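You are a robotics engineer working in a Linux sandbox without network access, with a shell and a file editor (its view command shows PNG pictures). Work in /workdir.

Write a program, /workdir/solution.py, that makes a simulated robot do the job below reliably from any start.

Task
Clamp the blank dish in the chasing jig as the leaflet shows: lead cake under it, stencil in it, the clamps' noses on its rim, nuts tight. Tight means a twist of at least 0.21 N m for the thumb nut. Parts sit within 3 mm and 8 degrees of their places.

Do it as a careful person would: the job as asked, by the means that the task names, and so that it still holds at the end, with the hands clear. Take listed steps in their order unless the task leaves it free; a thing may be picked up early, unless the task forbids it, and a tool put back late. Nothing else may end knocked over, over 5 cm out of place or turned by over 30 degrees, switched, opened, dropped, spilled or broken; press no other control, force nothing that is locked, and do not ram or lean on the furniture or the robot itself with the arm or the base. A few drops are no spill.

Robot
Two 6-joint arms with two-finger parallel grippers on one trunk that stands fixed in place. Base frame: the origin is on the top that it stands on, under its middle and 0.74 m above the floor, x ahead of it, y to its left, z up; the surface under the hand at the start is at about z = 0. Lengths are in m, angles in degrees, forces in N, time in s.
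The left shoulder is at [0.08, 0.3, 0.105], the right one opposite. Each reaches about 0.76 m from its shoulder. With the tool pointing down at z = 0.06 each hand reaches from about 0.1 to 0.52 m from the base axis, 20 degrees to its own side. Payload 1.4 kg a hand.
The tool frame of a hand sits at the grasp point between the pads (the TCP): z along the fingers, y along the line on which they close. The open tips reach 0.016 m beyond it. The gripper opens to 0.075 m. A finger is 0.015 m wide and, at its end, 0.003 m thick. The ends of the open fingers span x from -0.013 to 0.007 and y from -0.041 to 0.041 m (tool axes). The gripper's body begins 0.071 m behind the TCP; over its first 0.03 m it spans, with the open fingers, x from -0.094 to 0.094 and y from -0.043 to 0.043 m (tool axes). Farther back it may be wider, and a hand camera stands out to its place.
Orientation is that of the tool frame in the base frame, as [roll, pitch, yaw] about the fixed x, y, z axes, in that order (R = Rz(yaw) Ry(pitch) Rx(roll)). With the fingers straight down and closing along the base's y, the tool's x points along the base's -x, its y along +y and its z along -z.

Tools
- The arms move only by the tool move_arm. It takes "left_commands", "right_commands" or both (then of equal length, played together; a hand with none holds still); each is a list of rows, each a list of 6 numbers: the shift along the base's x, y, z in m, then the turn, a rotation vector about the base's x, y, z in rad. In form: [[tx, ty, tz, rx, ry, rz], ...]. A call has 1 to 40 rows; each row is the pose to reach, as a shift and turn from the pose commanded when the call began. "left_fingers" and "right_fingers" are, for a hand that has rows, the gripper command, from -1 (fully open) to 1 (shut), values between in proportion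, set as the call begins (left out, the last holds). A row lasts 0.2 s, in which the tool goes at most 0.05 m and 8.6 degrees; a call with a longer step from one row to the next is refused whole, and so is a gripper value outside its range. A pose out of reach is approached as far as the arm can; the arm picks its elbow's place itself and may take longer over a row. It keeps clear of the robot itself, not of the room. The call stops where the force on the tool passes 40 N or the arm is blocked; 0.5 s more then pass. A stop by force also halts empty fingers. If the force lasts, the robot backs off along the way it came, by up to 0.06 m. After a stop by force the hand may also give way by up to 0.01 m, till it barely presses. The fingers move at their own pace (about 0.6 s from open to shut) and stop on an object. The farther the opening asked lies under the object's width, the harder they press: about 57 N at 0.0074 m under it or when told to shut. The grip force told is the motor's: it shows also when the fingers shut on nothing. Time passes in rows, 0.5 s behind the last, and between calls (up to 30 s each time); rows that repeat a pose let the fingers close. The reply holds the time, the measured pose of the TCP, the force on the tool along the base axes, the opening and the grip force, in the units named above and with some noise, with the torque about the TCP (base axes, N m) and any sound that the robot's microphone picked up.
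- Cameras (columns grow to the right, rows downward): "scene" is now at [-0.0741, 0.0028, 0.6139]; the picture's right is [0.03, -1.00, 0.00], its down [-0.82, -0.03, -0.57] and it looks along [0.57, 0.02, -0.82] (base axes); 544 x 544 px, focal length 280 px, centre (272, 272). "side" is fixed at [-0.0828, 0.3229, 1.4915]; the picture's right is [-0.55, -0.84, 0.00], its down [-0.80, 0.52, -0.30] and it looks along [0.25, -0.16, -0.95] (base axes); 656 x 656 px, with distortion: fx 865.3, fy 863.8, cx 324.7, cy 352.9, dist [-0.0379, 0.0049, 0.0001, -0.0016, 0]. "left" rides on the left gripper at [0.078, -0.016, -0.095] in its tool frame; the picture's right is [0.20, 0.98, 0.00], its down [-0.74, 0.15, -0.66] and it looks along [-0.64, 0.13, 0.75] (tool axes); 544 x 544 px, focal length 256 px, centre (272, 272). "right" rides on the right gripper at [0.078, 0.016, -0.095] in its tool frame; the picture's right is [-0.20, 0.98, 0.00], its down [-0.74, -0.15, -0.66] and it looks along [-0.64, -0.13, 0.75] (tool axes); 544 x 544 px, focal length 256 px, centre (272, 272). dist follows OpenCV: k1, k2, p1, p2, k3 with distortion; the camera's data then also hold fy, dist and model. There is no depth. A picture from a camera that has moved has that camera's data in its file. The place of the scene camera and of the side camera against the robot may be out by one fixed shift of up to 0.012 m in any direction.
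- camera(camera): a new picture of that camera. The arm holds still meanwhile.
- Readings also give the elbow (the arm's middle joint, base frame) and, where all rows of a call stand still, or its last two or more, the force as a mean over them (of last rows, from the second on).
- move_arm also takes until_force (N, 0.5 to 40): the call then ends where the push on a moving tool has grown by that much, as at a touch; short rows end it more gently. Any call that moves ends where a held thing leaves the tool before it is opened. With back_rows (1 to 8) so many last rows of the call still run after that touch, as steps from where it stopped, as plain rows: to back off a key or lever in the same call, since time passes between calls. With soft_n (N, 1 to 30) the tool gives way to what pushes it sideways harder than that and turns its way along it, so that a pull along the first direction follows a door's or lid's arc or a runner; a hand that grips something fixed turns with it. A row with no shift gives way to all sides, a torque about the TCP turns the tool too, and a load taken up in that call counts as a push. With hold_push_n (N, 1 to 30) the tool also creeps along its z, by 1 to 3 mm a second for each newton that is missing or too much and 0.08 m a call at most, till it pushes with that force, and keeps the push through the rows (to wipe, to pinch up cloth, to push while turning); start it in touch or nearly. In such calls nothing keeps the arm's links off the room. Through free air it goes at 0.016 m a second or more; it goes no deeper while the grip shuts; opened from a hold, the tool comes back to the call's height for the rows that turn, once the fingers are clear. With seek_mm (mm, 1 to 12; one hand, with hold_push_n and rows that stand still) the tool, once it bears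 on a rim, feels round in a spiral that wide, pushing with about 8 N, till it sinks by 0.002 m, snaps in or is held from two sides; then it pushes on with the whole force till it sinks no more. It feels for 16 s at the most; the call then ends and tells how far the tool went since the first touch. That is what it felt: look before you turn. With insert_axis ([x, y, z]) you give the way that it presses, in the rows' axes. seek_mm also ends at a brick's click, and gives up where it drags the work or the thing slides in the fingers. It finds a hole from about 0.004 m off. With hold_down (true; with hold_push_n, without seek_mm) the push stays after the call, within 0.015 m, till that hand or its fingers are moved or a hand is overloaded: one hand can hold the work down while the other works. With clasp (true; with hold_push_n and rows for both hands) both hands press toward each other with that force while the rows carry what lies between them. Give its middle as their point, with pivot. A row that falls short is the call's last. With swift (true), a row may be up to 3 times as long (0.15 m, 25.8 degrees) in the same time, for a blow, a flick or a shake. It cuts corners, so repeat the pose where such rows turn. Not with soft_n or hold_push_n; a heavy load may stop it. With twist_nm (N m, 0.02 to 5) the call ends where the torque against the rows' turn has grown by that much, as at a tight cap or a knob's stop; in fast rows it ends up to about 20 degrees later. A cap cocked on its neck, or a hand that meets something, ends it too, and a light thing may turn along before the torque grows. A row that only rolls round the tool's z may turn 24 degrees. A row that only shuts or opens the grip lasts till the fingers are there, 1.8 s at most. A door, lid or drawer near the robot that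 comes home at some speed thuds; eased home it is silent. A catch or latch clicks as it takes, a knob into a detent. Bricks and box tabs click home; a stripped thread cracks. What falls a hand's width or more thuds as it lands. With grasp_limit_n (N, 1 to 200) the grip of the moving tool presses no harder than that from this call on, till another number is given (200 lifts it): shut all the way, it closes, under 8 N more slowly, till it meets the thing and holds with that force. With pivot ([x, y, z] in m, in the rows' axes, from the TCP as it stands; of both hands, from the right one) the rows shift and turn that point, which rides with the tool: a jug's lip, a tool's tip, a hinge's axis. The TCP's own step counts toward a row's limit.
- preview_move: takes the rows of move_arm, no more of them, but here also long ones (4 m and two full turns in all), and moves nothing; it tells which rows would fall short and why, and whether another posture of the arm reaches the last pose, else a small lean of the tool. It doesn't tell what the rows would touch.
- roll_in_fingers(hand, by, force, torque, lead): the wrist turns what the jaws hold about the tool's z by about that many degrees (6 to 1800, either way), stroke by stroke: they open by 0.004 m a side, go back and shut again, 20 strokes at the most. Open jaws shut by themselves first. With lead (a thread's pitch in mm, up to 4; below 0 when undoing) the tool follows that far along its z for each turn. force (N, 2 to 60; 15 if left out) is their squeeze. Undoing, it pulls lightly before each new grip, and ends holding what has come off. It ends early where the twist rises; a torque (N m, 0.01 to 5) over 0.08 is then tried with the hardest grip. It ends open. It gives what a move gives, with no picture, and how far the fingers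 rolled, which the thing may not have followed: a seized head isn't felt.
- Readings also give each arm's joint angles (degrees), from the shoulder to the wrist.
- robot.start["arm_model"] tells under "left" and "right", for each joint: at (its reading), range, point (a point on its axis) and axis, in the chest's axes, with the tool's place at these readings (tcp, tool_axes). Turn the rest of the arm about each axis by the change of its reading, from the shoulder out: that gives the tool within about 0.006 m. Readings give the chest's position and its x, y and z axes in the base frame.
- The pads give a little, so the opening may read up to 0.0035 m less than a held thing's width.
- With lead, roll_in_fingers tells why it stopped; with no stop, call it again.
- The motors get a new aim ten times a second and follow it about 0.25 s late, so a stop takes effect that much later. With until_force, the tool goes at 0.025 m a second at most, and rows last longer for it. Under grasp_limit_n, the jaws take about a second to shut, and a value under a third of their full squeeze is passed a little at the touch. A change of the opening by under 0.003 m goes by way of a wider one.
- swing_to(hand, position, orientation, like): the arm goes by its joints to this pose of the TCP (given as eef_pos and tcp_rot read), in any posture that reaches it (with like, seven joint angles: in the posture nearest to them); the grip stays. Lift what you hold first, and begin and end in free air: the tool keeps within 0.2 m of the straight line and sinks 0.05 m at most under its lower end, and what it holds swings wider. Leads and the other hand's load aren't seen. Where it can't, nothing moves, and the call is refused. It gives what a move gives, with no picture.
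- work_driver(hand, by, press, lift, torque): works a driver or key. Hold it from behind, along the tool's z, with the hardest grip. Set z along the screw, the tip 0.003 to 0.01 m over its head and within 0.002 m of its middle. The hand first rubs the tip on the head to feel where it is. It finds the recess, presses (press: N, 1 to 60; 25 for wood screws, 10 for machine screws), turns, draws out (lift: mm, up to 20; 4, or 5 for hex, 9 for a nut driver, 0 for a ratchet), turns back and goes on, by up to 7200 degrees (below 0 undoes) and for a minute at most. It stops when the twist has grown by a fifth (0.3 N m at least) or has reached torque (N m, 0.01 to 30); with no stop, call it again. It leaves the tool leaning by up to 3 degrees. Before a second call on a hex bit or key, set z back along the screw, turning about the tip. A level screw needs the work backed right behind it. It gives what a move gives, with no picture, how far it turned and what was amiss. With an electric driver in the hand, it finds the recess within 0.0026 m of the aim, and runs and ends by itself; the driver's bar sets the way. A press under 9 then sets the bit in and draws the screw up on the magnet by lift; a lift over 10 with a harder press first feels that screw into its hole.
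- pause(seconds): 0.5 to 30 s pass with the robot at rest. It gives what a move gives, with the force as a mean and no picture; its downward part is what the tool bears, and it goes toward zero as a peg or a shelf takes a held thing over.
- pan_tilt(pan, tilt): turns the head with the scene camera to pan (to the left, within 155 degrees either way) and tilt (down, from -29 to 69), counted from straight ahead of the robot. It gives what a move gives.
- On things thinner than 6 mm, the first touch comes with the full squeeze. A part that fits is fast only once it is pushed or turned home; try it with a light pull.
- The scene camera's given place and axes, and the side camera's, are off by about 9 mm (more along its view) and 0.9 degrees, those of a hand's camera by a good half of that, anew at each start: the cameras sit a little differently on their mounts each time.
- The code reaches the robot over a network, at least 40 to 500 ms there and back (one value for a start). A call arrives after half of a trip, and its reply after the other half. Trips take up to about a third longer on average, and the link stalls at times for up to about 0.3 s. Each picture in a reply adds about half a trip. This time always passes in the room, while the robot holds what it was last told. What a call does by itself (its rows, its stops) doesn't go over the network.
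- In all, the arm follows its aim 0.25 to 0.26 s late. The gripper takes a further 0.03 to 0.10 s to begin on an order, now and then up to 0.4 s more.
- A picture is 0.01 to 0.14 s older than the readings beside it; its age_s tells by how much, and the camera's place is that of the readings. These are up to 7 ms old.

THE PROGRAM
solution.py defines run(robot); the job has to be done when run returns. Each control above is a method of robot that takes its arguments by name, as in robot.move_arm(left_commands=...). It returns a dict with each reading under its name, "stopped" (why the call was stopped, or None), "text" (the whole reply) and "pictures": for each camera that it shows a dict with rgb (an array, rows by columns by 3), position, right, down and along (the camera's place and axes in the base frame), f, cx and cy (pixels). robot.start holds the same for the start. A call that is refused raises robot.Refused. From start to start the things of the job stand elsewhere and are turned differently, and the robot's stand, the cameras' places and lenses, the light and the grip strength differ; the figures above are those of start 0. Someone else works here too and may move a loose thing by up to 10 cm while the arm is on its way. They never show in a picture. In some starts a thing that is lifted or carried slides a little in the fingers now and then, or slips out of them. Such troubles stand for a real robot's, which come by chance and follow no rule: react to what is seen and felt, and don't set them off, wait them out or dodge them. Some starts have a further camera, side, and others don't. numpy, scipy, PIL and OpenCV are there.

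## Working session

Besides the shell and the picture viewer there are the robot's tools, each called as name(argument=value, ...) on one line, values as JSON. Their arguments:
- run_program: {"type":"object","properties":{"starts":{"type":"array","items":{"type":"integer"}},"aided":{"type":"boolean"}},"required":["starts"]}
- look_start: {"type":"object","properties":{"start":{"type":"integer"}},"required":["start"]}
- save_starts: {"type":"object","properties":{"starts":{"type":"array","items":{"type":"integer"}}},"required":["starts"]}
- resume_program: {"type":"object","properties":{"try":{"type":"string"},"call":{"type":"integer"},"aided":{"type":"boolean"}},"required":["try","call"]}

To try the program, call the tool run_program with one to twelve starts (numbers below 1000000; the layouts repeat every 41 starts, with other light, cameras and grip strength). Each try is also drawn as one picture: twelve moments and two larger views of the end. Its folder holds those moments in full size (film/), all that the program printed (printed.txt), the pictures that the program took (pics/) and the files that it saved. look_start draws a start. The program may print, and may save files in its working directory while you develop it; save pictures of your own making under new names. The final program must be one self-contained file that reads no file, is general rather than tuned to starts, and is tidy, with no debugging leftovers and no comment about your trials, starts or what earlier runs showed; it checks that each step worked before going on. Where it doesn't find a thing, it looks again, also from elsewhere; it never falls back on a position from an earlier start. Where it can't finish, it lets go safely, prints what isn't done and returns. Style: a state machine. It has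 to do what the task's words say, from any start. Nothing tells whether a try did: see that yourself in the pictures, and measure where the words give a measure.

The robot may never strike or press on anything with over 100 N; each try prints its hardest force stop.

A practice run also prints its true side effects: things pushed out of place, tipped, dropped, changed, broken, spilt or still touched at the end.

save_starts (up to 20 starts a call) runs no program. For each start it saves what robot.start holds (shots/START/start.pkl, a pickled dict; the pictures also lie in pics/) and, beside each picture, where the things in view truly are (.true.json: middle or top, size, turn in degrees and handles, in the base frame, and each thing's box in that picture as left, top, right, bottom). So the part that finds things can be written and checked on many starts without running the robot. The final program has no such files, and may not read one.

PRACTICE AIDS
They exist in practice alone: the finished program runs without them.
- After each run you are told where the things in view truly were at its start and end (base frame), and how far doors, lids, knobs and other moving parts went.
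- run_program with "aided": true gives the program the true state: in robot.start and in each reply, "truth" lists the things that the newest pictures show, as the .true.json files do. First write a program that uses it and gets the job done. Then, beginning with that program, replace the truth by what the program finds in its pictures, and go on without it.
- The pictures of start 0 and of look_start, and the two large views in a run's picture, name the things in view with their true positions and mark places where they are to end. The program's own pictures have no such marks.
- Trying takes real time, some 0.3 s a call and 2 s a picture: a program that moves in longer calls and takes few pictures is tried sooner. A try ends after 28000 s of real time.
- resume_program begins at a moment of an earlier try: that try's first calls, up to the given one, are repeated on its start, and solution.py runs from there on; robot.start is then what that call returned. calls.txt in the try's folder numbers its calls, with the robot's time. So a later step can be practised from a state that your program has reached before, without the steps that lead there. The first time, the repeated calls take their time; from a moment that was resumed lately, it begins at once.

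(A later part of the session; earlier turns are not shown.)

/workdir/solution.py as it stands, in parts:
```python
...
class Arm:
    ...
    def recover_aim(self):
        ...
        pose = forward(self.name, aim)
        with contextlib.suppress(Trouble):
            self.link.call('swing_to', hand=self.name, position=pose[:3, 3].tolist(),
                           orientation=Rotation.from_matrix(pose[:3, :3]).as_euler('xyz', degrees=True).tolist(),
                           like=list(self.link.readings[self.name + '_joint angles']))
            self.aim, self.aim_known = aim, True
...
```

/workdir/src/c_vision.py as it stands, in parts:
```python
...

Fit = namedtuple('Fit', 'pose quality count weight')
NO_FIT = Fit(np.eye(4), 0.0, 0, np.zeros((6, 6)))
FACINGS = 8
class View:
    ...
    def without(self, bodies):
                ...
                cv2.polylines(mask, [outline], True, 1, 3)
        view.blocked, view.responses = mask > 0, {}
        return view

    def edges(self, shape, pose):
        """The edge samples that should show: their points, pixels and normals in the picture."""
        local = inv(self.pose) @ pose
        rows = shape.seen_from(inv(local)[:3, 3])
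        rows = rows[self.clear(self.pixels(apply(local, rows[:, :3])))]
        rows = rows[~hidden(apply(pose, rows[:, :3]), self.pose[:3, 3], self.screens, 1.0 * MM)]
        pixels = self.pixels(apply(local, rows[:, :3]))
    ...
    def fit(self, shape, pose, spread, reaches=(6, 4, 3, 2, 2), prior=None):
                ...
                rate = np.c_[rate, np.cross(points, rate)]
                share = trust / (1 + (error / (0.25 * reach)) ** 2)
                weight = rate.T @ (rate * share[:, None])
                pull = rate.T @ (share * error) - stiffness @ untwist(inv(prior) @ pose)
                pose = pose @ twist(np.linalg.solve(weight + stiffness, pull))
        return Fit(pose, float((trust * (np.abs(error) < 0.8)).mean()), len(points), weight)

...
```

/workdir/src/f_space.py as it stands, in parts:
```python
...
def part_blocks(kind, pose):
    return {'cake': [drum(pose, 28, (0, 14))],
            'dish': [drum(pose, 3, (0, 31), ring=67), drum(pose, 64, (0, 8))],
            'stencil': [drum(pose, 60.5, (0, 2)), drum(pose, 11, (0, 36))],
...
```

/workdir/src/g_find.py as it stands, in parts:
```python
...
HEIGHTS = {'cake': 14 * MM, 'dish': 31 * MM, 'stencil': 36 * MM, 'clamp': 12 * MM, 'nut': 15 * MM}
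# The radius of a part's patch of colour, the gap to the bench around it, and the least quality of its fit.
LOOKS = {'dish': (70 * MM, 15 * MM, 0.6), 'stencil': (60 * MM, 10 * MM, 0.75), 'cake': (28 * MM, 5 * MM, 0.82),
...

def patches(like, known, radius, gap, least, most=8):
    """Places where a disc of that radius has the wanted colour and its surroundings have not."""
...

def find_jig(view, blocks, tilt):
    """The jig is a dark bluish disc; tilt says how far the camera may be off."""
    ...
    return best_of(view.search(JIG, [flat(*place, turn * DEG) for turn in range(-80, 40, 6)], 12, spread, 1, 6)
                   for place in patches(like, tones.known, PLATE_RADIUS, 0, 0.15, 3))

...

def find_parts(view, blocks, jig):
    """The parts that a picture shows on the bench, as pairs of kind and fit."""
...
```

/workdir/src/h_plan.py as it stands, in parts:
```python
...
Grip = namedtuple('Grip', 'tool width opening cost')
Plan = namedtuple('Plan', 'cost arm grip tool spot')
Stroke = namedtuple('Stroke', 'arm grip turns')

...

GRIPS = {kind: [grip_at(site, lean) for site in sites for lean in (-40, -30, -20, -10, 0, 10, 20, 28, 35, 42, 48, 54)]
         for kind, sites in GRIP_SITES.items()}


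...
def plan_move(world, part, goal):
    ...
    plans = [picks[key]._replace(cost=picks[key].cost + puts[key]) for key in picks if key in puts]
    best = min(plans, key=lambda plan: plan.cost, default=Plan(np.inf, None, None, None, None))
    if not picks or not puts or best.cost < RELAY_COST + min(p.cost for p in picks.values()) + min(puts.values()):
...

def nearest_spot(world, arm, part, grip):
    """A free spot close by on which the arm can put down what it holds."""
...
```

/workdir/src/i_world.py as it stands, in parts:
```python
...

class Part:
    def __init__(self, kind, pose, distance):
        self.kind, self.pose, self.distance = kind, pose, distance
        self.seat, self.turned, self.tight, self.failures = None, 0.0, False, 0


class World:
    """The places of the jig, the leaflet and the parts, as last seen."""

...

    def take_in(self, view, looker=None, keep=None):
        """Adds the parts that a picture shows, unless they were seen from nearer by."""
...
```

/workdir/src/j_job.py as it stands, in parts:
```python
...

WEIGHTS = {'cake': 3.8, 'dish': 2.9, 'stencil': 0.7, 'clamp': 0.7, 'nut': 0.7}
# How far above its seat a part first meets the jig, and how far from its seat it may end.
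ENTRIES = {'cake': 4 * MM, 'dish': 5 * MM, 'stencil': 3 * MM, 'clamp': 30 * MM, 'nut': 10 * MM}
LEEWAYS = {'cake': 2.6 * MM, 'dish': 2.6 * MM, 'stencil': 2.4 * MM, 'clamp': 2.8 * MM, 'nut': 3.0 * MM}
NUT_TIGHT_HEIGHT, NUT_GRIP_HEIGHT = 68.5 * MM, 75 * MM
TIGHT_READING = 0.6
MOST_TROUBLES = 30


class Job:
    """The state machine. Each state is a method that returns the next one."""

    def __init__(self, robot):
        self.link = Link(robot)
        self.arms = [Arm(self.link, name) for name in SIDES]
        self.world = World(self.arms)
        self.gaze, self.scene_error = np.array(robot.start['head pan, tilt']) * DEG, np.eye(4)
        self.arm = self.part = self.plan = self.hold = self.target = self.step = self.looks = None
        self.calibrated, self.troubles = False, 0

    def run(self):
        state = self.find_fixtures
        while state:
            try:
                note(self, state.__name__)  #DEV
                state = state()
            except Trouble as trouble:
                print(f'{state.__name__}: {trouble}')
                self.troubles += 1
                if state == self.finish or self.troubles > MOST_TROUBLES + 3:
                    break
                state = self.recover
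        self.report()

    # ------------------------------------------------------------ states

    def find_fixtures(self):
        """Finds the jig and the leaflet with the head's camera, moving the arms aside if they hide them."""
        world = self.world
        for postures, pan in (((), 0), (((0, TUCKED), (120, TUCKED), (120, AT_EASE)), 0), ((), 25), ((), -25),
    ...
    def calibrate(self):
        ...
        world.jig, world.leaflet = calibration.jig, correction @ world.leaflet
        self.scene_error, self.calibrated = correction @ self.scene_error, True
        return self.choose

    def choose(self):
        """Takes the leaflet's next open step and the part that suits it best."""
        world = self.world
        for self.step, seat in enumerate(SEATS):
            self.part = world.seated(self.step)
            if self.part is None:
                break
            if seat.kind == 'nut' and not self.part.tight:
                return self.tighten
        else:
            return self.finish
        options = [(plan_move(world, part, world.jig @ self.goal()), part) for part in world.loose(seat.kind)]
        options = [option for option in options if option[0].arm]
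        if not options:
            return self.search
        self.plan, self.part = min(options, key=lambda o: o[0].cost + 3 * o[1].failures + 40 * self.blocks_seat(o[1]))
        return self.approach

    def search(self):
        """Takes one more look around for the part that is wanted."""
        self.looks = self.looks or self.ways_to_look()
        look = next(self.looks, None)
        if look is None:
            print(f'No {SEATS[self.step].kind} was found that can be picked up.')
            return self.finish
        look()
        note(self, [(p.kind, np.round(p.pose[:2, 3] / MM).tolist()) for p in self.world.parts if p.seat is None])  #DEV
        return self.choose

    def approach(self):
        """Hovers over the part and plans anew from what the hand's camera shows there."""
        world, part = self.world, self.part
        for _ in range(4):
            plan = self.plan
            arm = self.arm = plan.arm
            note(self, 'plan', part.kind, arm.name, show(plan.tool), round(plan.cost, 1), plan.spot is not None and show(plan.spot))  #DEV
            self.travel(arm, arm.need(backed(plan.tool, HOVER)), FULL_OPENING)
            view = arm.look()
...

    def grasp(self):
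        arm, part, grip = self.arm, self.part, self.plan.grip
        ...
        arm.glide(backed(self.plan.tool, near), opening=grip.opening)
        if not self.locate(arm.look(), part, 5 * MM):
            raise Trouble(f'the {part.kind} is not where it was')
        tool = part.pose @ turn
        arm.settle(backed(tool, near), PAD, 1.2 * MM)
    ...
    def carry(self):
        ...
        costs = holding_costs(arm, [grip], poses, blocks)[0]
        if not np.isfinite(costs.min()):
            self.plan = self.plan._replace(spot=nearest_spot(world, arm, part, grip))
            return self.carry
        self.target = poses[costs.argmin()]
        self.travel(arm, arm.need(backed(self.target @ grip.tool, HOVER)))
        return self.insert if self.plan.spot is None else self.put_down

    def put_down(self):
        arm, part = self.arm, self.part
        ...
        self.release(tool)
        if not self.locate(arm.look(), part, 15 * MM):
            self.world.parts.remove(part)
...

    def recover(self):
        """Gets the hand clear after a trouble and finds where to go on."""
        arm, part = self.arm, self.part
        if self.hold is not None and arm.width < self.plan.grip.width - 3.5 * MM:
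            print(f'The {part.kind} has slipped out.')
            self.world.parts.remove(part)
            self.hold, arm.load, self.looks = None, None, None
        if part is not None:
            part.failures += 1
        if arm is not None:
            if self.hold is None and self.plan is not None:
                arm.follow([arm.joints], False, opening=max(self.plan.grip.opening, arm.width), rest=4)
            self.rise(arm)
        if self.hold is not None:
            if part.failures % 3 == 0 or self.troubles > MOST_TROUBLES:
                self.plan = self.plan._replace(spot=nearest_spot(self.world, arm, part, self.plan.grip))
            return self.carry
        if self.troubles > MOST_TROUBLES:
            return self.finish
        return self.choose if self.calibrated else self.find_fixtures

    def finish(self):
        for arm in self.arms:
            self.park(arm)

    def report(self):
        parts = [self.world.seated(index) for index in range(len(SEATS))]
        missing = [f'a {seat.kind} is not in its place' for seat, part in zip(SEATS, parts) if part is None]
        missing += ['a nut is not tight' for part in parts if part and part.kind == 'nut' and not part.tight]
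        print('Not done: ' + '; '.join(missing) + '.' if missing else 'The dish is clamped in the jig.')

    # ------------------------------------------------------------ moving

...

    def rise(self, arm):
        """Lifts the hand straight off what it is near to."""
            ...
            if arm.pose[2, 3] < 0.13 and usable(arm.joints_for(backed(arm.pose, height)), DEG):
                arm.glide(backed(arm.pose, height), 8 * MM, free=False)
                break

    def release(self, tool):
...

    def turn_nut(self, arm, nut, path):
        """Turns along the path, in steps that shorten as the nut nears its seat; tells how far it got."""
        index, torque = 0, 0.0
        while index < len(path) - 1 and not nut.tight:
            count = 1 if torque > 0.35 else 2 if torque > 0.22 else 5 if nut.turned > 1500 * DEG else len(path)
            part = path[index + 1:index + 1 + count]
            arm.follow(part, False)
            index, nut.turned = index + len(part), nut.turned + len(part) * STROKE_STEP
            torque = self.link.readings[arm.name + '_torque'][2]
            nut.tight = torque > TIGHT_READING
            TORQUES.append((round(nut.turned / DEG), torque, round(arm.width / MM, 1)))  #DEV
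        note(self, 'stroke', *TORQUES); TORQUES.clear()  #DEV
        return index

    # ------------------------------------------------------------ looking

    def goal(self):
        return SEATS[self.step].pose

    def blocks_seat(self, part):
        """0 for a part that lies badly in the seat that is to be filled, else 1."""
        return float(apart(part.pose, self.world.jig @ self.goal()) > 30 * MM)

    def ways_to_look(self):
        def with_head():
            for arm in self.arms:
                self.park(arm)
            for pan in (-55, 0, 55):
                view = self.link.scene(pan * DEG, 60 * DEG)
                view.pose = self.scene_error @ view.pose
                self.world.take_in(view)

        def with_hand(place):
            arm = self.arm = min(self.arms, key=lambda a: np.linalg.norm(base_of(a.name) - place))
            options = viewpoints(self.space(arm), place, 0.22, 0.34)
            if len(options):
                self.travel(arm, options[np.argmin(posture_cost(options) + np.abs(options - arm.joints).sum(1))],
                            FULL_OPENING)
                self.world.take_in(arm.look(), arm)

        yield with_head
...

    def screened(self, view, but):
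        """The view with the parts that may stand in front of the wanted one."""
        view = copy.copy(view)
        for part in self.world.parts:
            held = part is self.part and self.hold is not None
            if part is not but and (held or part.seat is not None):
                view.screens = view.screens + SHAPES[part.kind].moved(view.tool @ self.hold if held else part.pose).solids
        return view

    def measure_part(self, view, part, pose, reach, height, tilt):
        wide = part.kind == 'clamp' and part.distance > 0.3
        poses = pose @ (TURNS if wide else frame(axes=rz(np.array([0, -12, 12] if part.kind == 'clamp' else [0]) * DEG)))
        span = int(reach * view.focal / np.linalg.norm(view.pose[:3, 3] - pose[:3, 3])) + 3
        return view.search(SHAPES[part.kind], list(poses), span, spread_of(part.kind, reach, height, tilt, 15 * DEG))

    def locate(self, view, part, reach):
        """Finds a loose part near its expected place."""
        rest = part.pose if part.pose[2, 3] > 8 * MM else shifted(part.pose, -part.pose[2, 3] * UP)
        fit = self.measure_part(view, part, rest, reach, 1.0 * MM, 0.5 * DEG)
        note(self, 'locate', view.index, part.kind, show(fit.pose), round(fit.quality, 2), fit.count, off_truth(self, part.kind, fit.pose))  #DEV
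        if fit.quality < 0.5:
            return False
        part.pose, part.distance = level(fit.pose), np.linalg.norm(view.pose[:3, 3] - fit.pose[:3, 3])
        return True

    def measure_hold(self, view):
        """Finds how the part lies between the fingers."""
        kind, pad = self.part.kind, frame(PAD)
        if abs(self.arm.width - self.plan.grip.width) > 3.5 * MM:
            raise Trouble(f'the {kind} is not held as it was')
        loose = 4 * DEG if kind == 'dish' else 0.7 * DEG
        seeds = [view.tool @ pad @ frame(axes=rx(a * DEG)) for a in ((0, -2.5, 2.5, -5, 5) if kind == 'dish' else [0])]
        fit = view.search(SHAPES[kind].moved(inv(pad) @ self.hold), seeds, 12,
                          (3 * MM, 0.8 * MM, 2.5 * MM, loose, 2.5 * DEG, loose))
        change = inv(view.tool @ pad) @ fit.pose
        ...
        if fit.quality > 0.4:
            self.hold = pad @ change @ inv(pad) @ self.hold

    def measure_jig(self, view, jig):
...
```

View /workdir/v/m.png

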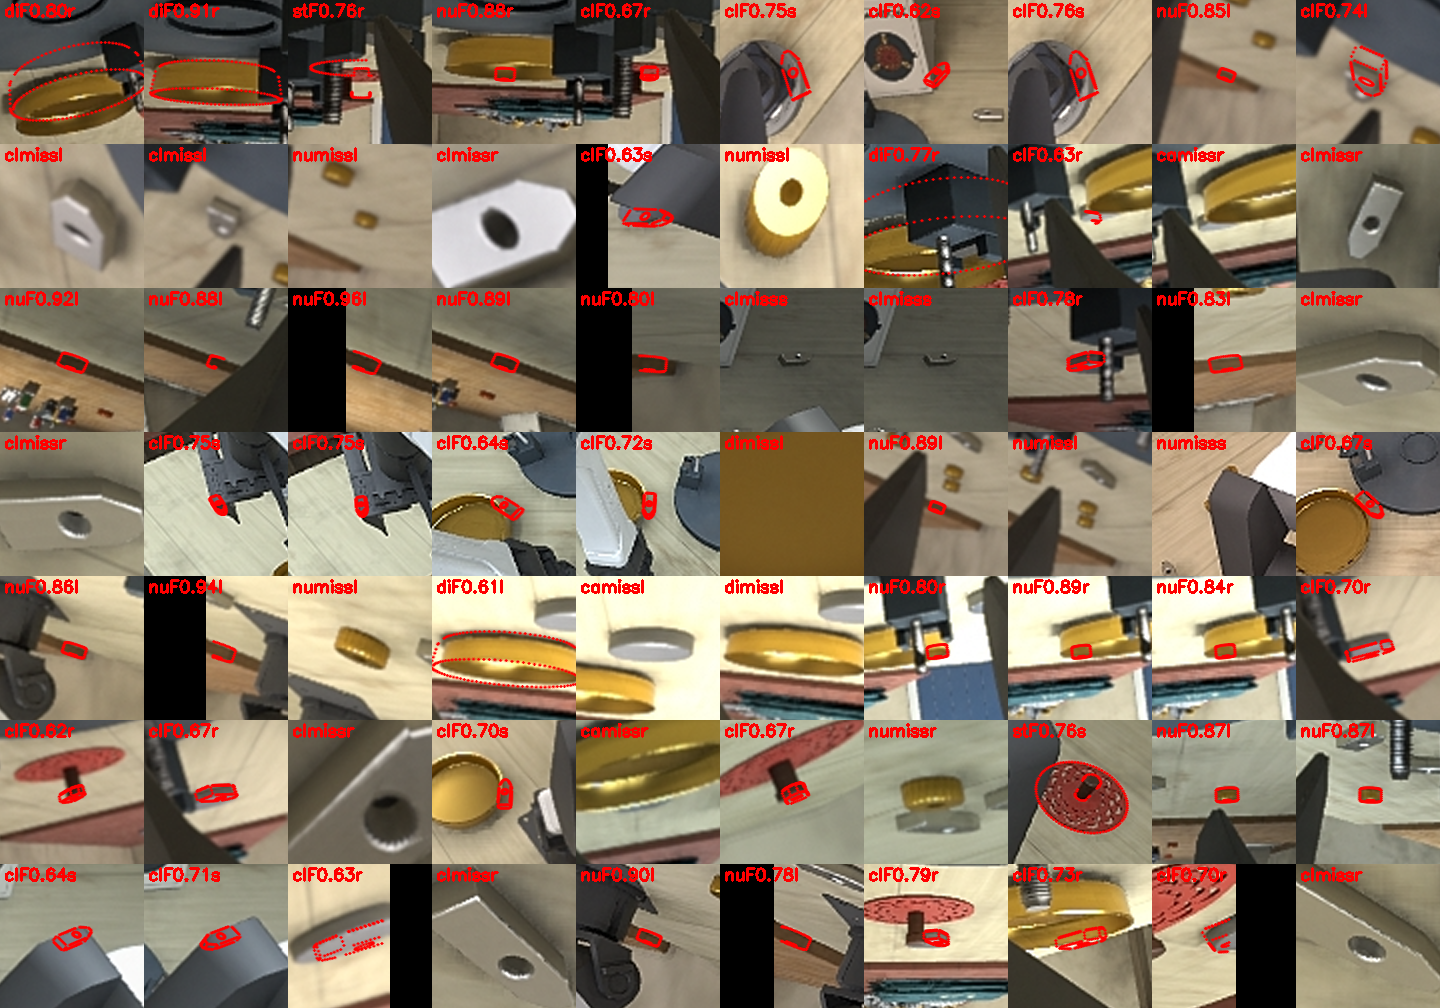

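```bash
cd /workdir && python3 - <<'E'
import sys; sys.path.insert(0,'tools')
from ed import *
span('g_find.py', 'def find_parts(', None, '''def find_parts(view, jig):
    """The parts that a picture shows on the bench, as pairs of kind and fit."""
    eye, found = view.pose[:3, 3], []
    within = on_bench(jig, CELLS) & (np.linalg.norm((CELLS - eye)[..., :2], axis=2) < 2.4 * eye[2])
    for kind, (radius, gap, height, least) in LOOKS.items():
        tones = overhead(view, height, within)
        like = likeness(kind, tones)
        places = patches(like, tones.known, radius, gap, 0.2)
        if kind == 'clamp':
            places = patches(-tones.light, tones.known & (tones.blue > -0.2), 3 * MM, 3 * MM, 0.15, 3 * MM, 5) + places
        for place in places:
            if not view.clear(view.project(np.array([*place, height]))):
                continue
            turns = range(0, 360, 15) if kind == 'clamp' else [0]
            span = int((8 * MM + 0.25 * radius) * view.focal / np.linalg.norm(eye - (*place, 0))) + 2
            fit = view.search(SHAPES[kind], [flat(*place, turn * DEG) for turn in turns], span,
                              spread_of(kind, 15 * MM, 1 * MM, 0.5 * DEG, 15 * DEG))
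            inside = np.linalg.norm(CELLS[..., :2] - fit.pose[:2, 3], axis=2) < 0.8 * radius
            if fit.quality > least and fit.share > 0.3 and (like * tones.known)[inside].mean() > 0.25:
                found.append((kind, fit))
                view = view.without([outline_of(block) for block in part_blocks(kind, fit.pose)])
    return found


''')
span('g_find.py', "# The radius of a part's patch", "Tones = ", """# A part's patch of colour: its radius, the gap to the bench around it, its height, and the least quality of a fit.
LOOKS = {'dish': (70 * MM, 15 * MM, 22 * MM, 0.6), 'stencil': (60 * MM, 10 * MM, 3 * MM, 0.75),
         'cake': (28 * MM, 5 * MM, 10 * MM, 0.82), 'nut': (14 * MM, 6 * MM, 10 * MM, 0.78),
         'clamp': (17 * MM, 13 * MM, 11 * MM, 0.62)}
""")
span('g_find.py', "def patches(", "def find_jig", '''def patches(like, known, radius, gap, least, rim=12 * MM, most=8):
    """Places where a disc of that radius has the wanted colour and its surroundings have not."""
    (inner, area), (seen, _) = disc_sum(like * known, radius), disc_sum(known, radius)
    sums = [disc_sum(image, radius + gap + rim)[0] - disc_sum(image, radius + gap)[0] for image in (like * known, known)]
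    score = inner / np.maximum(seen, 0.6 * area) - sums[0] / np.maximum(sums[1], 1)
    peaks = (score == ndimage.maximum_filter(score, round(2 * (radius + gap) / GRID))) & (score > least) & (sums[1] > 10)
    return [(GRID_X[i], GRID_Y[j]) for i, j in sorted(zip(*np.nonzero(peaks)), key=lambda p: -score[p])[:most]]


''')
sub('g_find.py', "PLATE_RADIUS, 0, 0.15, 3))", "PLATE_RADIUS, 0, 0.15, most=3))")
sub('c_vision.py', "'pose quality count weight'", "'pose quality count share weight'")
sub('c_vision.py', "Fit(np.eye(4), 0.0, 0, np.zeros", "Fit(np.eye(4), 0.0, 0, 0.0, np.zeros")
sub('c_vision.py', "        return Fit(pose, float((trust * (np.abs(error) < 0.8)).mean()), len(points), weight)",
"""        share = len(points) / max(len(shape.seen_from((inv(pose) @ self.pose)[:3, 3])), 1)
        return Fit(pose, float((trust * (np.abs(error) < 0.8)).mean()), len(points), share, weight)""")
sub('c_vision.py', """                share = trust / (1 + (error / (0.25 * reach)) ** 2)
                weight = rate.T @ (rate * share[:, None])
                pull = rate.T @ (share * error)""", """                say = trust / (1 + (error / (0.25 * reach)) ** 2)
                weight = rate.T @ (rate * say[:, None])
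                pull = rate.T @ (say * error)""")
sub('c_vision.py', """        view.blocked, view.responses = mask > 0, {}
        return view
""", """        view.blocked, view.responses = mask > 0, {}
        return view

    def distance(self, pose):
        return np.linalg.norm(self.pose[:3, 3] - pose[:3, 3])

    def span(self, pose, reach):
        return int(reach * self.focal / self.distance(pose)) + 3
""")
sub('g_find.py', """            span = int((8 * MM + 0.25 * radius) * view.focal / np.linalg.norm(eye - (*place, 0))) + 2
""", """            span = view.span(flat(*place), 6 * MM + 0.25 * radius)
""")
sub('f_space.py', "'dish': [drum(pose, 3, (0, 31), ring=67)", "'dish': [drum(pose, 3, (0, 31), ring=67)")

span('i_world.py', 'class Part:', 'class World', '''class Part:
    def __init__(self, kind, fit, distance):
        self.kind, self.pose, self.quality, self.distance = kind, level(fit.pose), fit.quality, distance
        self.seat, self.failures, self.misses = None, 0, 0
        self.turned, self.tightenings = 0.0, 0


''')
span('i_world.py', '    def take_in(', None, '''    def screened(self, view, but):
        """The view with the parts that may stand in front of the wanted one."""
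        view = copy.copy(view)
        for part in self.parts:
            if part is not but and (part.distance < 0.3 or part.kind == 'dish'):
                view.screens = view.screens + SHAPES[part.kind].moved(part.pose).solids
        return view

    def refit(self, view, part, pose, reach, height=1 * MM, tilt=0.5 * DEG):
        """Fits a part near the given pose."""
        turns = [0] if part.kind != 'clamp' else range(0, 360, 15) if part.distance > 0.2 else [0, -12, 12]
        return self.screened(view, part).search(
            SHAPES[part.kind], [pose @ flat(0, 0, turn * DEG) for turn in turns], view.span(pose, reach),
            spread_of(part.kind, reach, height, tilt, 15 * DEG), keep=6)

    def locate(self, view, part, reach):
        """Finds a loose part near its expected place; the fit says how well."""
        fit = self.refit(view, part, part.pose if part.pose[2, 3] > 8 * MM else raised(part.pose, -part.pose[2, 3]), reach)
        if fit.quality > SURE[part.kind] and fit.share > 0.4:
            part.pose, part.quality, part.distance = level(fit.pose), 1.0, view.distance(fit.pose)
            return True
        return False

    def take_in(self, view, looker=None, keep=None):
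        """Brings the loose parts up to date with a picture, unless they were seen from nearer by."""
        view = view.without([outline_of(block) for block in self.in_the_way(looker)])
        for part in list(self.parts):
            if part.seat is None and part is not keep and view.distance(part.pose) < min(part.distance, 0.25):
                shape = SHAPES[part.kind]
                seen = len(self.screened(view, part).edges(shape, part.pose)[0])
                if seen > 0.85 * len(shape.seen_from((inv(part.pose) @ view.pose)[:3, 3])) \\
                        and not self.locate(view, part, 25 * MM):
                    self.parts.remove(part)
        for kind, fit in find_parts(view, self.jig):
            new = Part(kind, fit, view.distance(fit.pose))
            same = [part for part in self.parts if apart(part.pose, fit.pose) < max(RADII[kind], RADII[part.kind])
                    + 0.03 * max(new.distance, part.distance) * (part.kind == kind)]
            if all(part is not keep and part.seat is None and new.worth > part.worth for part in same):
                self.parts = [part for part in self.parts if part not in same] + [new]


''')
sub('i_world.py', """        self.turned, self.tightenings = 0.0, 0

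""", """        self.turned, self.tightenings = 0.0, 0

    @property
    def worth(self):
        return self.quality * RADII[self.kind] ** 0.5 / (0.5 + self.distance)

""")
sub('i_world.py', "class Part:", "SURE = {'cake': 0.7, 'dish': 0.55, 'stencil': 0.6, 'clamp': 0.5, 'nut': 0.6}\n\n\nclass Part:")

sub('h_plan.py', "Plan = namedtuple('Plan', 'cost arm grip tool spot')", "Plan = namedtuple('Plan', 'cost arm grip tool spot')\nNO_PLAN = Plan(np.inf, None, None, None, None)")
sub('h_plan.py', "default=Plan(np.inf, None, None, None, None))", "default=NO_PLAN)")
sub('h_plan.py', """GRIPS = {kind: [grip_at(site, lean) for site in sites for lean in (-40, -30, -20, -10, 0, 10, 20, 28, 35, 42, 48, 54)]
         for kind, sites in GRIP_SITES.items()}
""", """LEANS = (-40, -30, -20, -10, 0, 10, 20, 28, 35, 42, 48, 54)
GRIPS = {kind: [grip_at(site, lean) for site in sites for lean in LEANS] for kind, sites in GRIP_SITES.items()}
# Where shut fingertips press on a part to drag it, in mm: ahead of its middle, and how high.
DRAG_SITES = {'cake': (10, 14), 'dish': (45, 8), 'stencil': (46, 2), 'clamp': (0, 12), 'nut': (0, 15)}
""")
sub('h_plan.py', "def nearest_spot(", '''def plan_drag(world, part):
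    """The cheapest way to drag a part that cannot be gripped to where it can."""
    best, (ahead, height) = NO_PLAN, DRAG_SITES[part.kind]
    presses = [grip_at((0, height, 0, 0, 0, 0, 0), lean) for lean in LEANS]
    blocks = {arm: world.blocks(but=part, mover=arm) for arm in world.arms}
    for way, length in itertools.product(TURNS[::2, :3, 0], (50 * MM, 90 * MM)):
        start, spot = frame(part.pose[:3, 3] + ahead * MM * way), shifted(part.pose, length * way)
        track = np.linspace(part.pose[:3, 3], spot[:3, 3], 6) + 8 * MM * UP
        room = gaps(world.blocks(but=part), track) - RADII[part.kind]
        if room.min() < min(room[0], 10 * MM) - 1 * MM or not on_bench(world.jig, spot[:3, 3] + 60 * MM * way):
            continue
        later = min(holding_costs(arm, GRIPS[part.kind], alike(part.kind, spot), blocks[arm]).min() for arm in world.arms)
        for arm in world.arms if later < best.cost else ():
            costs = later + sum(holding_costs(arm, presses, pose @ TURNS, blocks[arm])
                                for pose in (start, shifted(start, length * way)))
            index, turn = np.unravel_index(costs.argmin(), costs.shape)
            if costs.min() < best.cost:
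                best = Plan(costs.min(), arm, presses[index], start @ TURNS[turn] @ presses[index].tool, spot)
    return best


def nearest_spot(''')

f = '/workdir/src/j_job.py'
span('j_job.py', 'WEIGHTS = ', '    def find_fixtures', '''WEIGHTS = {'cake': 3.8, 'dish': 2.9, 'stencil': 0.7, 'clamp': 0.7, 'nut': 0.7}
# How far above its seat a part first meets the jig, and how far from its seat it may end.
ENTRIES = {'cake': 4 * MM, 'dish': 5 * MM, 'stencil': 3 * MM, 'clamp': 30 * MM, 'nut': 10 * MM}
LEEWAYS = {'cake': 2.6 * MM, 'dish': 2.6 * MM, 'stencil': 2.4 * MM, 'clamp': 3.5 * MM, 'nut': 3.5 * MM}
# Where to feel for a stud that was missed: along the line of sight, and across it.
FEELS = np.array([(0, 0), (-1.8, 0), (1.8, 0), (0, 1.6), (0, -1.6), (-3.5, 0), (3.5, 0)]) * MM
NUT_TIGHT_HEIGHT, NUT_GRIP_HEIGHT = 68.5 * MM, 75 * MM
TIGHT_TWIST = 0.45
MOST_TROUBLES = 40


class Job:
    """The state machine. Each state is a method that returns the next one."""

    def __init__(self, robot):
        self.link = Link(robot)
        self.arms = [Arm(self.link, name) for name in SIDES]
        self.world = World(self.arms)
        self.gaze, self.scene_error = np.array(robot.start['head pan, tilt']) * DEG, np.eye(4)
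        self.arm = self.part = self.plan = self.hold = self.target = self.step = self.looks = None
        self.calibrated, self.troubles = False, 0

    def run(self):
        state = self.find_fixtures
        while state:
            try:
                note(self, state.__name__)  #DEV
                state = state()
            except Trouble as trouble:
                print(f'{state.__name__}: {trouble}')
                self.troubles += 1
                if self.troubles > MOST_TROUBLES + 5:
                    break
                state = self.recover
        self.report()

    # ------------------------------------------------------------ states

''')
span('j_job.py', "        self.scene_error, self.calibrated = correction", "    def grasp(", '''        self.scene_error, self.calibrated = correction @ self.scene_error, True
        return self.survey

    def survey(self):
        """Finds the parts with the head's camera, with the arms in two postures so that they hide nothing."""
        world = self.world
        world.parts = [part for part in world.parts if part.seat is not None or part.pose[2, 3] > 8 * MM]
        for posture, swing in ((TUCKED, 75), (AT_EASE, 120)):
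            self.stand_aside(posture, swing)
            for pan in (-40, 40):
                view = self.link.scene(pan * DEG, 60 * DEG)
                view.pose = self.scene_error @ view.pose
                world.take_in(view)
        note(self, inventory(self))  #DEV
        return self.choose

    def choose(self):
        """Takes the leaflet's next open step and the part that suits it best."""
        world = self.world
        self.step = next((index for index in range(len(SEATS)) if not world.seated(index)), None)
        if self.step is None:
            self.part = min(world.parts, key=lambda part: part.tightenings if part.kind == 'nut' and part.seat else 9)
            return self.tighten if self.part.tightenings < 2 else self.finish
        parts = world.loose(SEATS[self.step].kind)
        misplaced = [part for part in parts if apart(part.pose, world.jig @ self.goal()) < 30 * MM]
        self.plan = NO_PLAN
        for part in misplaced or sorted(parts, key=lambda part: part.failures - 3 * min(part.quality, 0.8)):
            self.part, self.plan = part, self.plan_for(part)
            if self.plan.arm:
                return self.approach
        return self.search

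    def search(self):
        """Takes one more look around for the part that is wanted."""
        self.looks = self.looks or self.ways_to_look()
        look = next(self.looks, None)
        if look is None:
            print(f'No {SEATS[self.step].kind} was found that can be picked up.')
            return self.finish
        look()
        note(self, inventory(self))  #DEV
        return self.choose

    def approach(self):
        """Hovers over the part and plans anew from what the hand's camera shows there."""
        world, part = self.world, self.part
        for _ in range(4):
            plan = self.plan
            arm = self.arm = plan.arm
            note(self, 'plan', part.kind, arm.name, show(plan.tool), round(plan.cost, 1), plan.grip.width, plan.spot is not None and show(plan.spot))  #DEV
            self.travel(arm, arm.need(backed(plan.tool, HOVER)), FULL_OPENING)
            view = arm.look()
            if not world.locate(view, part, 25 * MM):
                note(self, 'not located', view.index)  #DEV
                world.parts.remove(part)
                world.take_in(view, arm)
                return self.choose
            note(self, 'locate', view.index, show(part.pose), off_truth(self, part.kind, part.pose))  #DEV
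            world.take_in(view, arm, part)
            self.plan = self.plan_for(part)
            if self.plan.arm is None:
                return self.choose
            change = untwist(inv(plan.tool) @ self.plan.tool)
            if self.plan.arm is arm and np.linalg.norm(change[:3]) < 15 * MM and np.linalg.norm(change[3:]) < 20 * DEG:
                return self.grasp if self.plan.grip.width else self.drag
        raise Trouble(f'no grip of the {part.kind} holds up to a close look')

    def drag(self):
        """Presses the shut fingertips on a part that is out of their grip's reach, and draws it nearer."""
        arm, part, tool = self.arm, self.part, self.plan.tool
        shift = (self.plan.spot - part.pose)[:3, 3]
        arm.glide(backed(tool, 10 * MM), opening=0.0)
        arm.settle(raised(tool, 6 * MM), PAD, 2 * MM, 3 * MM, 4)
        arm.glide(raised(tool, -7 * MM), 4 * MM, free=False)
        note(self, 'pressed', show(inv(tool) @ arm.pose), self.link.readings[arm.name + '_contact_force'])  #DEV
        arm.glide(shifted(raised(tool, -7 * MM), shift), 6 * MM, free=False)
        note(self, 'dragged', show(inv(shifted(tool, shift)) @ arm.pose), self.link.readings[arm.name + '_contact_force'])  #DEV
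        arm.glide(raised(arm.pose, 15 * MM), 6 * MM, free=False)
        arm.glide(backed(shifted(tool, shift), HOVER), opening=FULL_OPENING)
        part.pose, part.distance, part.failures = self.plan.spot, 1.0, part.failures + 1
        self.world.take_in(arm.look(), arm)
        if part.failures > 6:
            raise Trouble(f'the {part.kind} cannot be drawn into reach')
        return self.choose

''')
sub('j_job.py', """        if not self.locate(arm.look(), part, 5 * MM):
            raise Trouble(f'the {part.kind} is not where it was')
""", """        if not self.world.locate(arm.look(), part, 5 * MM):
            raise Trouble(f'the {part.kind} is not where it was')
        note(self, 'locate', show(part.pose), off_truth(self, part.kind, part.pose))  #DEV
""")
sub('j_job.py', """        if not np.isfinite(costs.min()):
            self.plan = self.plan._replace(spot=nearest_spot(world, arm, part, grip))
            return self.carry
        self.target = poses[costs.argmin()]
""", """        self.target = poses[costs.argmin()]
        if costs.min() > grip.cost + 60:
            self.target = nearest_spot(world, arm, part, grip)
            self.plan = self.plan._replace(spot=self.target)
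""")
span('j_job.py', "        if not self.locate(arm.look(), part, 15 * MM):", "    def recover(", '''        if not self.world.locate(arm.look(), part, 15 * MM):
            self.world.parts.remove(part)
        return self.choose

    def insert(self):
        """Lines the part up with its seat as one picture shows both, and lowers it."""
        arm, part, kind, jig = self.arm, self.part, self.part.kind, self.world.jig
        seat = inv(jig) @ self.target
        for attempt in range(4):
            view = arm.look()
            self.measure_hold(view)
            jig = self.measure_jig(view, jig)
            sight = unit((part.pose - view.pose)[:3, 3] * [1, 1, 0])
            tool = shifted(jig @ seat @ inv(self.hold), FEELS[part.misses % len(FEELS)] @ [sight, np.cross(UP, sight)])
            poised = arm.pose_at(arm.dipped(arm.need(raised(tool, ENTRIES[kind])), -5 * MM))
            miss = apply(poised, self.hold[:3, 3]) - part.pose[:3, 3]
            note(self, 'miss', np.round(miss / MM, 1))  #DEV
            if attempt == 3 or (np.linalg.norm(miss[:2]) < 0.8 * MM and abs(miss[2]) < 4 * MM):
                break
            if miss[2] < -10 * MM:
                arm.glide(raised(poised, 3 * MM), 8 * MM)
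            arm.settle(poised, self.hold[:3, 3], 0.5 * MM if attempt else 1.5 * MM)
        if np.linalg.norm(miss[:2]) > 3 * MM:
            raise Trouble(f'the {kind} does not come to stand over its seat')

        def height():
            return (inv(jig @ seat) @ arm.pose @ self.hold)[2, 3]

        arm.follow([arm.dipped(arm.joints, height() - max(ENTRIES[kind] - 8 * MM, -3 * MM))], False, stride=3 * MM)
        note(self, 'dipped', show(inv(jig @ seat) @ arm.pose @ self.hold))  #DEV
        if kind in ('clamp', 'nut'):
            arm.glide(raised(tool, max(ENTRIES[kind] - 16 * MM, -4 * MM)), 4 * MM, free=False)
            note(self, 'lower', show(inv(jig @ seat) @ arm.pose @ self.hold))  #DEV
            if height() > ENTRIES[kind] - 4.5 * MM:
                note(self, 'MISSED', part.misses)  #DEV
                part.misses += 1
                arm.glide(raised(poised, 3 * MM), 6 * MM, free=False)
                if part.misses % len(FEELS):
                    return self.insert
                raise Trouble(f'the {kind} does not go onto the stud')
        if kind == 'clamp':
            arm.glide(raised(tool, -4 * MM), 4 * MM, free=False)
            note(self, 'down', show(inv(jig @ seat) @ arm.pose @ self.hold))  #DEV
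            for turn in (3, 6):
                if height() > 2 * MM:
                    arm.follow([arm.need(jig @ seat @ flat(0, 0, side * turn * DEG, -5 * MM) @ inv(self.hold))
                                for side in (1, -1, 0)], False, turn=2 * DEG)
        note(self, 'home', show(inv(jig @ seat) @ arm.pose @ self.hold))  #DEV
        self.release(tool)
        part.pose = self.target
        return self.inspect

    def inspect(self):
        """Checks that the part sits in its place."""
        world, part = self.world, self.part
        offset, quality = self.measure_seat(self.arm.look(), part, self.goal())
        if quality < 0.4:
            world.parts.remove(part)
            raise Trouble(f'the {part.kind} is not to be seen in the jig')
        part.pose = level(world.jig @ self.goal() @ offset)
        if np.linalg.norm(offset[:2, 3]) > LEEWAYS[part.kind] or abs(offset[2, 3]) > 4 * MM or tilt_of(offset) > 5 * DEG \\
                or (part.kind == 'clamp' and abs(yaw_of(offset)) > 6 * DEG):
            raise Trouble(f'the {part.kind} does not sit in its place')
        part.pose, part.seat, self.looks = self.target, self.step, None
        return self.choose

    def tighten(self):
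        """Screws a nut down stroke by stroke until it resists."""
        world, nut = self.world, self.part
        stud = STUDS[nut.seat % 3]
        arm, grip, turns = plan_stroke(world, nut, apply(world.jig @ stud, NUT_GRIP_HEIGHT * UP))
        self.arm, self.plan = arm, Plan(0, arm, grip, None, None)
        note(self, arm.name, len(turns), show(grip.tool))  #DEV

        def tools(jig, headings, height=0.0):
            return frame(apply(jig @ stud, (NUT_GRIP_HEIGHT + height) * UP), rz(headings)) @ grip.tool

        self.travel(arm, arm.need(tools(world.jig, turns[0], 28 * MM)), FULL_OPENING)
        jig = self.measure_jig(arm.look(), world.jig)
        arm.set_fingers(grip.opening)
        arm.settle(tools(jig, turns[0], 22 * MM), PAD, 1.5 * MM)
        arm.glide(tools(jig, turns[0]), 6 * MM)
        for _ in range(int(10 * 2 * np.pi / (turns[0] - turns[-1]))):
            arm.settle(tools(jig, turns[0]), PAD, 1.5 * MM, rounds=4)
            arm.set_fingers(0)
            if abs(arm.width - grip.width) > 3.5 * MM:
                raise Trouble('the fingers did not close on the nut')
            tight = self.turn_nut(arm, nut, [arm.need(tool) for tool in tools(jig, turns, -1.5 * MM)])
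            arm.follow([arm.joints], False, rest=1)
            arm.set_fingers(grip.opening)
            if tight:
                break
            arm.follow([arm.need(tool) for tool in tools(jig, turns[::-1])], False)
        else:
            raise Trouble('the nut turns without getting tight')
        arm.glide(raised(arm.pose, 25 * MM), free=False)
        arm.set_fingers(FULL_OPENING)
        nut.pose = world.jig @ raised(stud, NUT_TIGHT_HEIGHT)
        offset, quality = self.measure_seat(arm.look(), nut, raised(stud, NUT_TIGHT_HEIGHT))
        if quality > 0.5 and offset[2, 3] > 4 * MM:
            raise Trouble('the nut resists before it is down')
        nut.tightenings += 1
        return self.choose

''')
span('j_job.py', "    def recover(", "    # ------------------------------------------------------------ moving", '''    def recover(self):
        """Gets the hand clear after a trouble and finds where to go on."""
        arm, part = self.arm, self.part
        if self.hold is not None and arm.width < self.plan.grip.width - 3.5 * MM:
            print(f'The {part.kind} has slipped out.')
            self.world.parts.remove(part)
            self.looks = self.ways_to_look(arm.pose[:3, 3] * [1, 1, 0])
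            self.hold = arm.load = None
        if part is not None:
            part.failures += 1
        if arm is not None:
            if self.hold is None and self.plan.arm is arm:
                arm.follow([arm.joints], False, opening=max(self.plan.grip.opening, arm.width), rest=4)
            self.rise(arm)
        if self.hold is not None:
            if part.failures % 3 == 0 or self.troubles > MOST_TROUBLES:
                self.plan = self.plan._replace(spot=nearest_spot(self.world, arm, part, self.plan.grip))
            return self.carry
        if self.troubles > MOST_TROUBLES:
            return self.finish
        return self.choose if self.calibrated else self.find_fixtures

    def finish(self):
        self.park_both()

    def report(self):
        parts = [self.world.seated(index) for index in range(len(SEATS))]
        missing = [f'a {seat.kind} is not in its place' for seat, part in zip(SEATS, parts) if part is None]
        missing += ['a nut is not tight' for part in parts if part and part.kind == 'nut' and not part.tightenings]
        print('Not done: ' + '; '.join(missing) + '.' if missing else 'The dish is clamped in the jig.')

''')
sub('j_job.py', """        for arm in self.arms:
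            self.park(arm)
        for arm in self.arms:
            options""", """        self.park_both()
        for arm in self.arms:
            options""")
sub('j_job.py', "    def rise(", """    def park_both(self):
        for arm in self.arms:
            self.park(arm)

    def rise(""")
sub('j_job.py', """                arm.glide(backed(arm.pose, height), 8 * MM, free=False)
                break
""", """                with contextlib.suppress(Trouble):
                    arm.glide(backed(arm.pose, height), 8 * MM, free=False)
                break
""")
span('j_job.py', "    def turn_nut(", "def run(robot)", '''    def turn_nut(self, arm, nut, path):
        """Turns along the path, in steps that shorten as the nut nears its seat; tells whether it got tight."""
        twist_now, path = 0.0, path[1:]
        while path and twist_now < TIGHT_TWIST:
            near = nut.turned > 1500 * DEG
            count = 1 if twist_now > 0.22 else 2 if twist_now > 0.1 or nut.tightenings else 5 if near else len(path)
            steps, path = path[:count], path[count:]
            arm.follow(steps, False)
            nut.turned += len(steps) * STROKE_STEP
            reading = self.link.readings[arm.name + '_torque'][2]
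            if not near:
                nut.idle.append(reading)
            twist_now = reading - np.clip(np.median(nut.idle), 0.05, 0.3)
            TORQUES.append((round(nut.turned / DEG), reading, round(arm.width / MM, 1)))  #DEV
        note(self, 'stroke', *TORQUES); TORQUES.clear()  #DEV
        return twist_now >= TIGHT_TWIST

    # ------------------------------------------------------------ looking and planning

    def goal(self):
        return SEATS[self.step].pose

    def plan_for(self, part):
        plan = plan_move(self.world, part, self.world.jig @ self.goal())
        if plan.cost > 25 and part.failures < 6:
            plan = min(plan, plan_drag(self.world, part), key=lambda option: option.cost)
        return plan

    def ways_to_look(self, lost_at=None):
        def with_hand(place):
            arm = self.arm = min(self.arms, key=lambda a: np.linalg.norm(base_of(a.name) - place))
            options = viewpoints(self.space(arm), place, 0.22, 0.34)
            if len(options):
                self.travel(arm, options[np.argmin(posture_cost(options) + np.abs(options - arm.joints).sum(1))],
                            FULL_OPENING)
                self.world.take_in(arm.look(), arm)

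        if lost_at is not None:
            yield partial(with_hand, lost_at)
        yield self.survey
        side = -1 if SEATS[self.step].kind in ('clamp', 'nut') else 1
        for y, x in itertools.product((0.2, 0.42, 0.0, -0.2, -0.42), (-0.22, -0.02, 0.18)):
            yield partial(with_hand, apply(self.world.jig, (x, side * y, 0)))

    def measure_hold(self, view):
        """Finds how the part lies between the fingers."""
        kind, pad = self.part.kind, frame(PAD)
        if abs(self.arm.width - self.plan.grip.width) > 3.5 * MM:
            raise Trouble(f'the {kind} is not held as it was')
        loose = 2.5 * DEG if kind == 'dish' else 0.7 * DEG
        fit = view.hunt(SHAPES[kind].moved(inv(pad) @ self.hold), view.tool @ pad, 12,
                        (3 * MM, 0.8 * MM, 3 * MM, loose, 4 * DEG, loose), 0.62)
        change = inv(view.tool @ pad) @ fit.pose
        note(self, 'hold', view.index, show(change), round(fit.quality, 2), fit.count, off_truth(self, kind, fit.pose @ inv(pad) @ self.hold))  #DEV
        if fit.quality > 0.4:
            self.hold = pad @ change @ inv(pad) @ self.hold
        self.part.pose = view.tool @ self.hold

    def measure_jig(self, view, jig):
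        fit = self.world.screened(view, None).hunt(JIG, jig, 8, np.repeat((3 * MM, 0.6 * DEG), 3), 0.55)
        note(self, 'jig', view.index, show(inv(self.world.jig) @ fit.pose), round(fit.quality, 2), fit.count)  #DEV
        return fit.pose if fit.quality > 0.35 else jig

    def measure_seat(self, view, part, seat):
        """How a part stands to its seat, and how sure that is."""
        jig = self.measure_jig(view, self.world.jig)
        fit = self.world.refit(view, part, jig @ inv(self.world.jig) @ part.pose, 8 * MM, 3 * MM, 3 * DEG)
        note(self, 'seated', show(inv(jig @ seat) @ fit.pose), round(fit.quality, 2), fit.count, truth_of(self, part.kind, part.pose))  #DEV
        return inv(jig @ seat) @ fit.pose, fit.quality


''')
sub('i_world.py', "self.turned, self.tightenings = 0.0, 0", "self.turned, self.idle, self.tightenings = 0.0, [], 0")
sub('j_job.py', "self.arm = self.part = self.plan = self.hold = self.target = self.step = self.looks = None", "self.arm = self.part = self.hold = self.target = self.step = self.looks = None\n        self.plan = NO_PLAN")
E
cat >> exp/head.py <<'E'
def truth_of(job, kind, pose):
    t = [t for t in job.link.log[-1][2].get('truth', []) if NAMES.get(t['name']) == kind]
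    if not t: return ''
    t = min(t, key=lambda t: np.linalg.norm(t['centre'] - pose[:3, 3]))
    return 'true %s tilt %s' % (np.round(apply(inv(job.world.jig), np.array(t['centre'])) * 1e3, 1), t['tilt'])
def inventory(job):
    return ' '.join('%s(%.0f,%.0f q%.2f)' % (p.kind[:2], *p.pose[:2, 3] / MM, p.quality) for p in sorted(job.world.parts, key=lambda p: p.kind) if p.seat is None)
E
sed -i 's/found=find_parts(view,w.in_the_way(looker),w.jig)/found=find_parts(view.without([outline_of(b) for b in w.in_the_way(looker)]),w.jig)/' tools/d1.py; ./mk.sh; python3 -m pyflakes solution.py 2>&1 | head; export OMP_NUM_THREADS=1 OPENBLAS_NUM_THREADS=1; time (python3 tools/d1.py /tmp/d1.pkl runs/017_start* 2>&1 | grep -v -i warn | tail -5 & python3 tools/d1.py /tmp/d2.pkl runs/016_start* 2>/dev/null; wait); python3 tools/d2.py; python3 tools/d3.py
```

```text
python3.13: No module named pyflakes
time 2.382065072277476
scene cake true 23 false 0 missed 0 of 15
scene dish true 21 false 0 missed 0 of 11
scene stencil true 28 false 1 missed 1 of 26
scene clamp true 95 false 24 missed 2 of 78
scene nut true 107 false 0 missed 1 of 104
hand cake true 6 false 0 missed 18 of 23
hand dish true 17 false 0 missed 10 of 13
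hand stencil true 5 false 0 missed 28 of 30
hand clamp true 38 false 0 missed 29 of 56
hand nut true 56 false 0 missed 33 of 78
real	4m5.529s
user	7m44.364s
sys	0m5.989s
```

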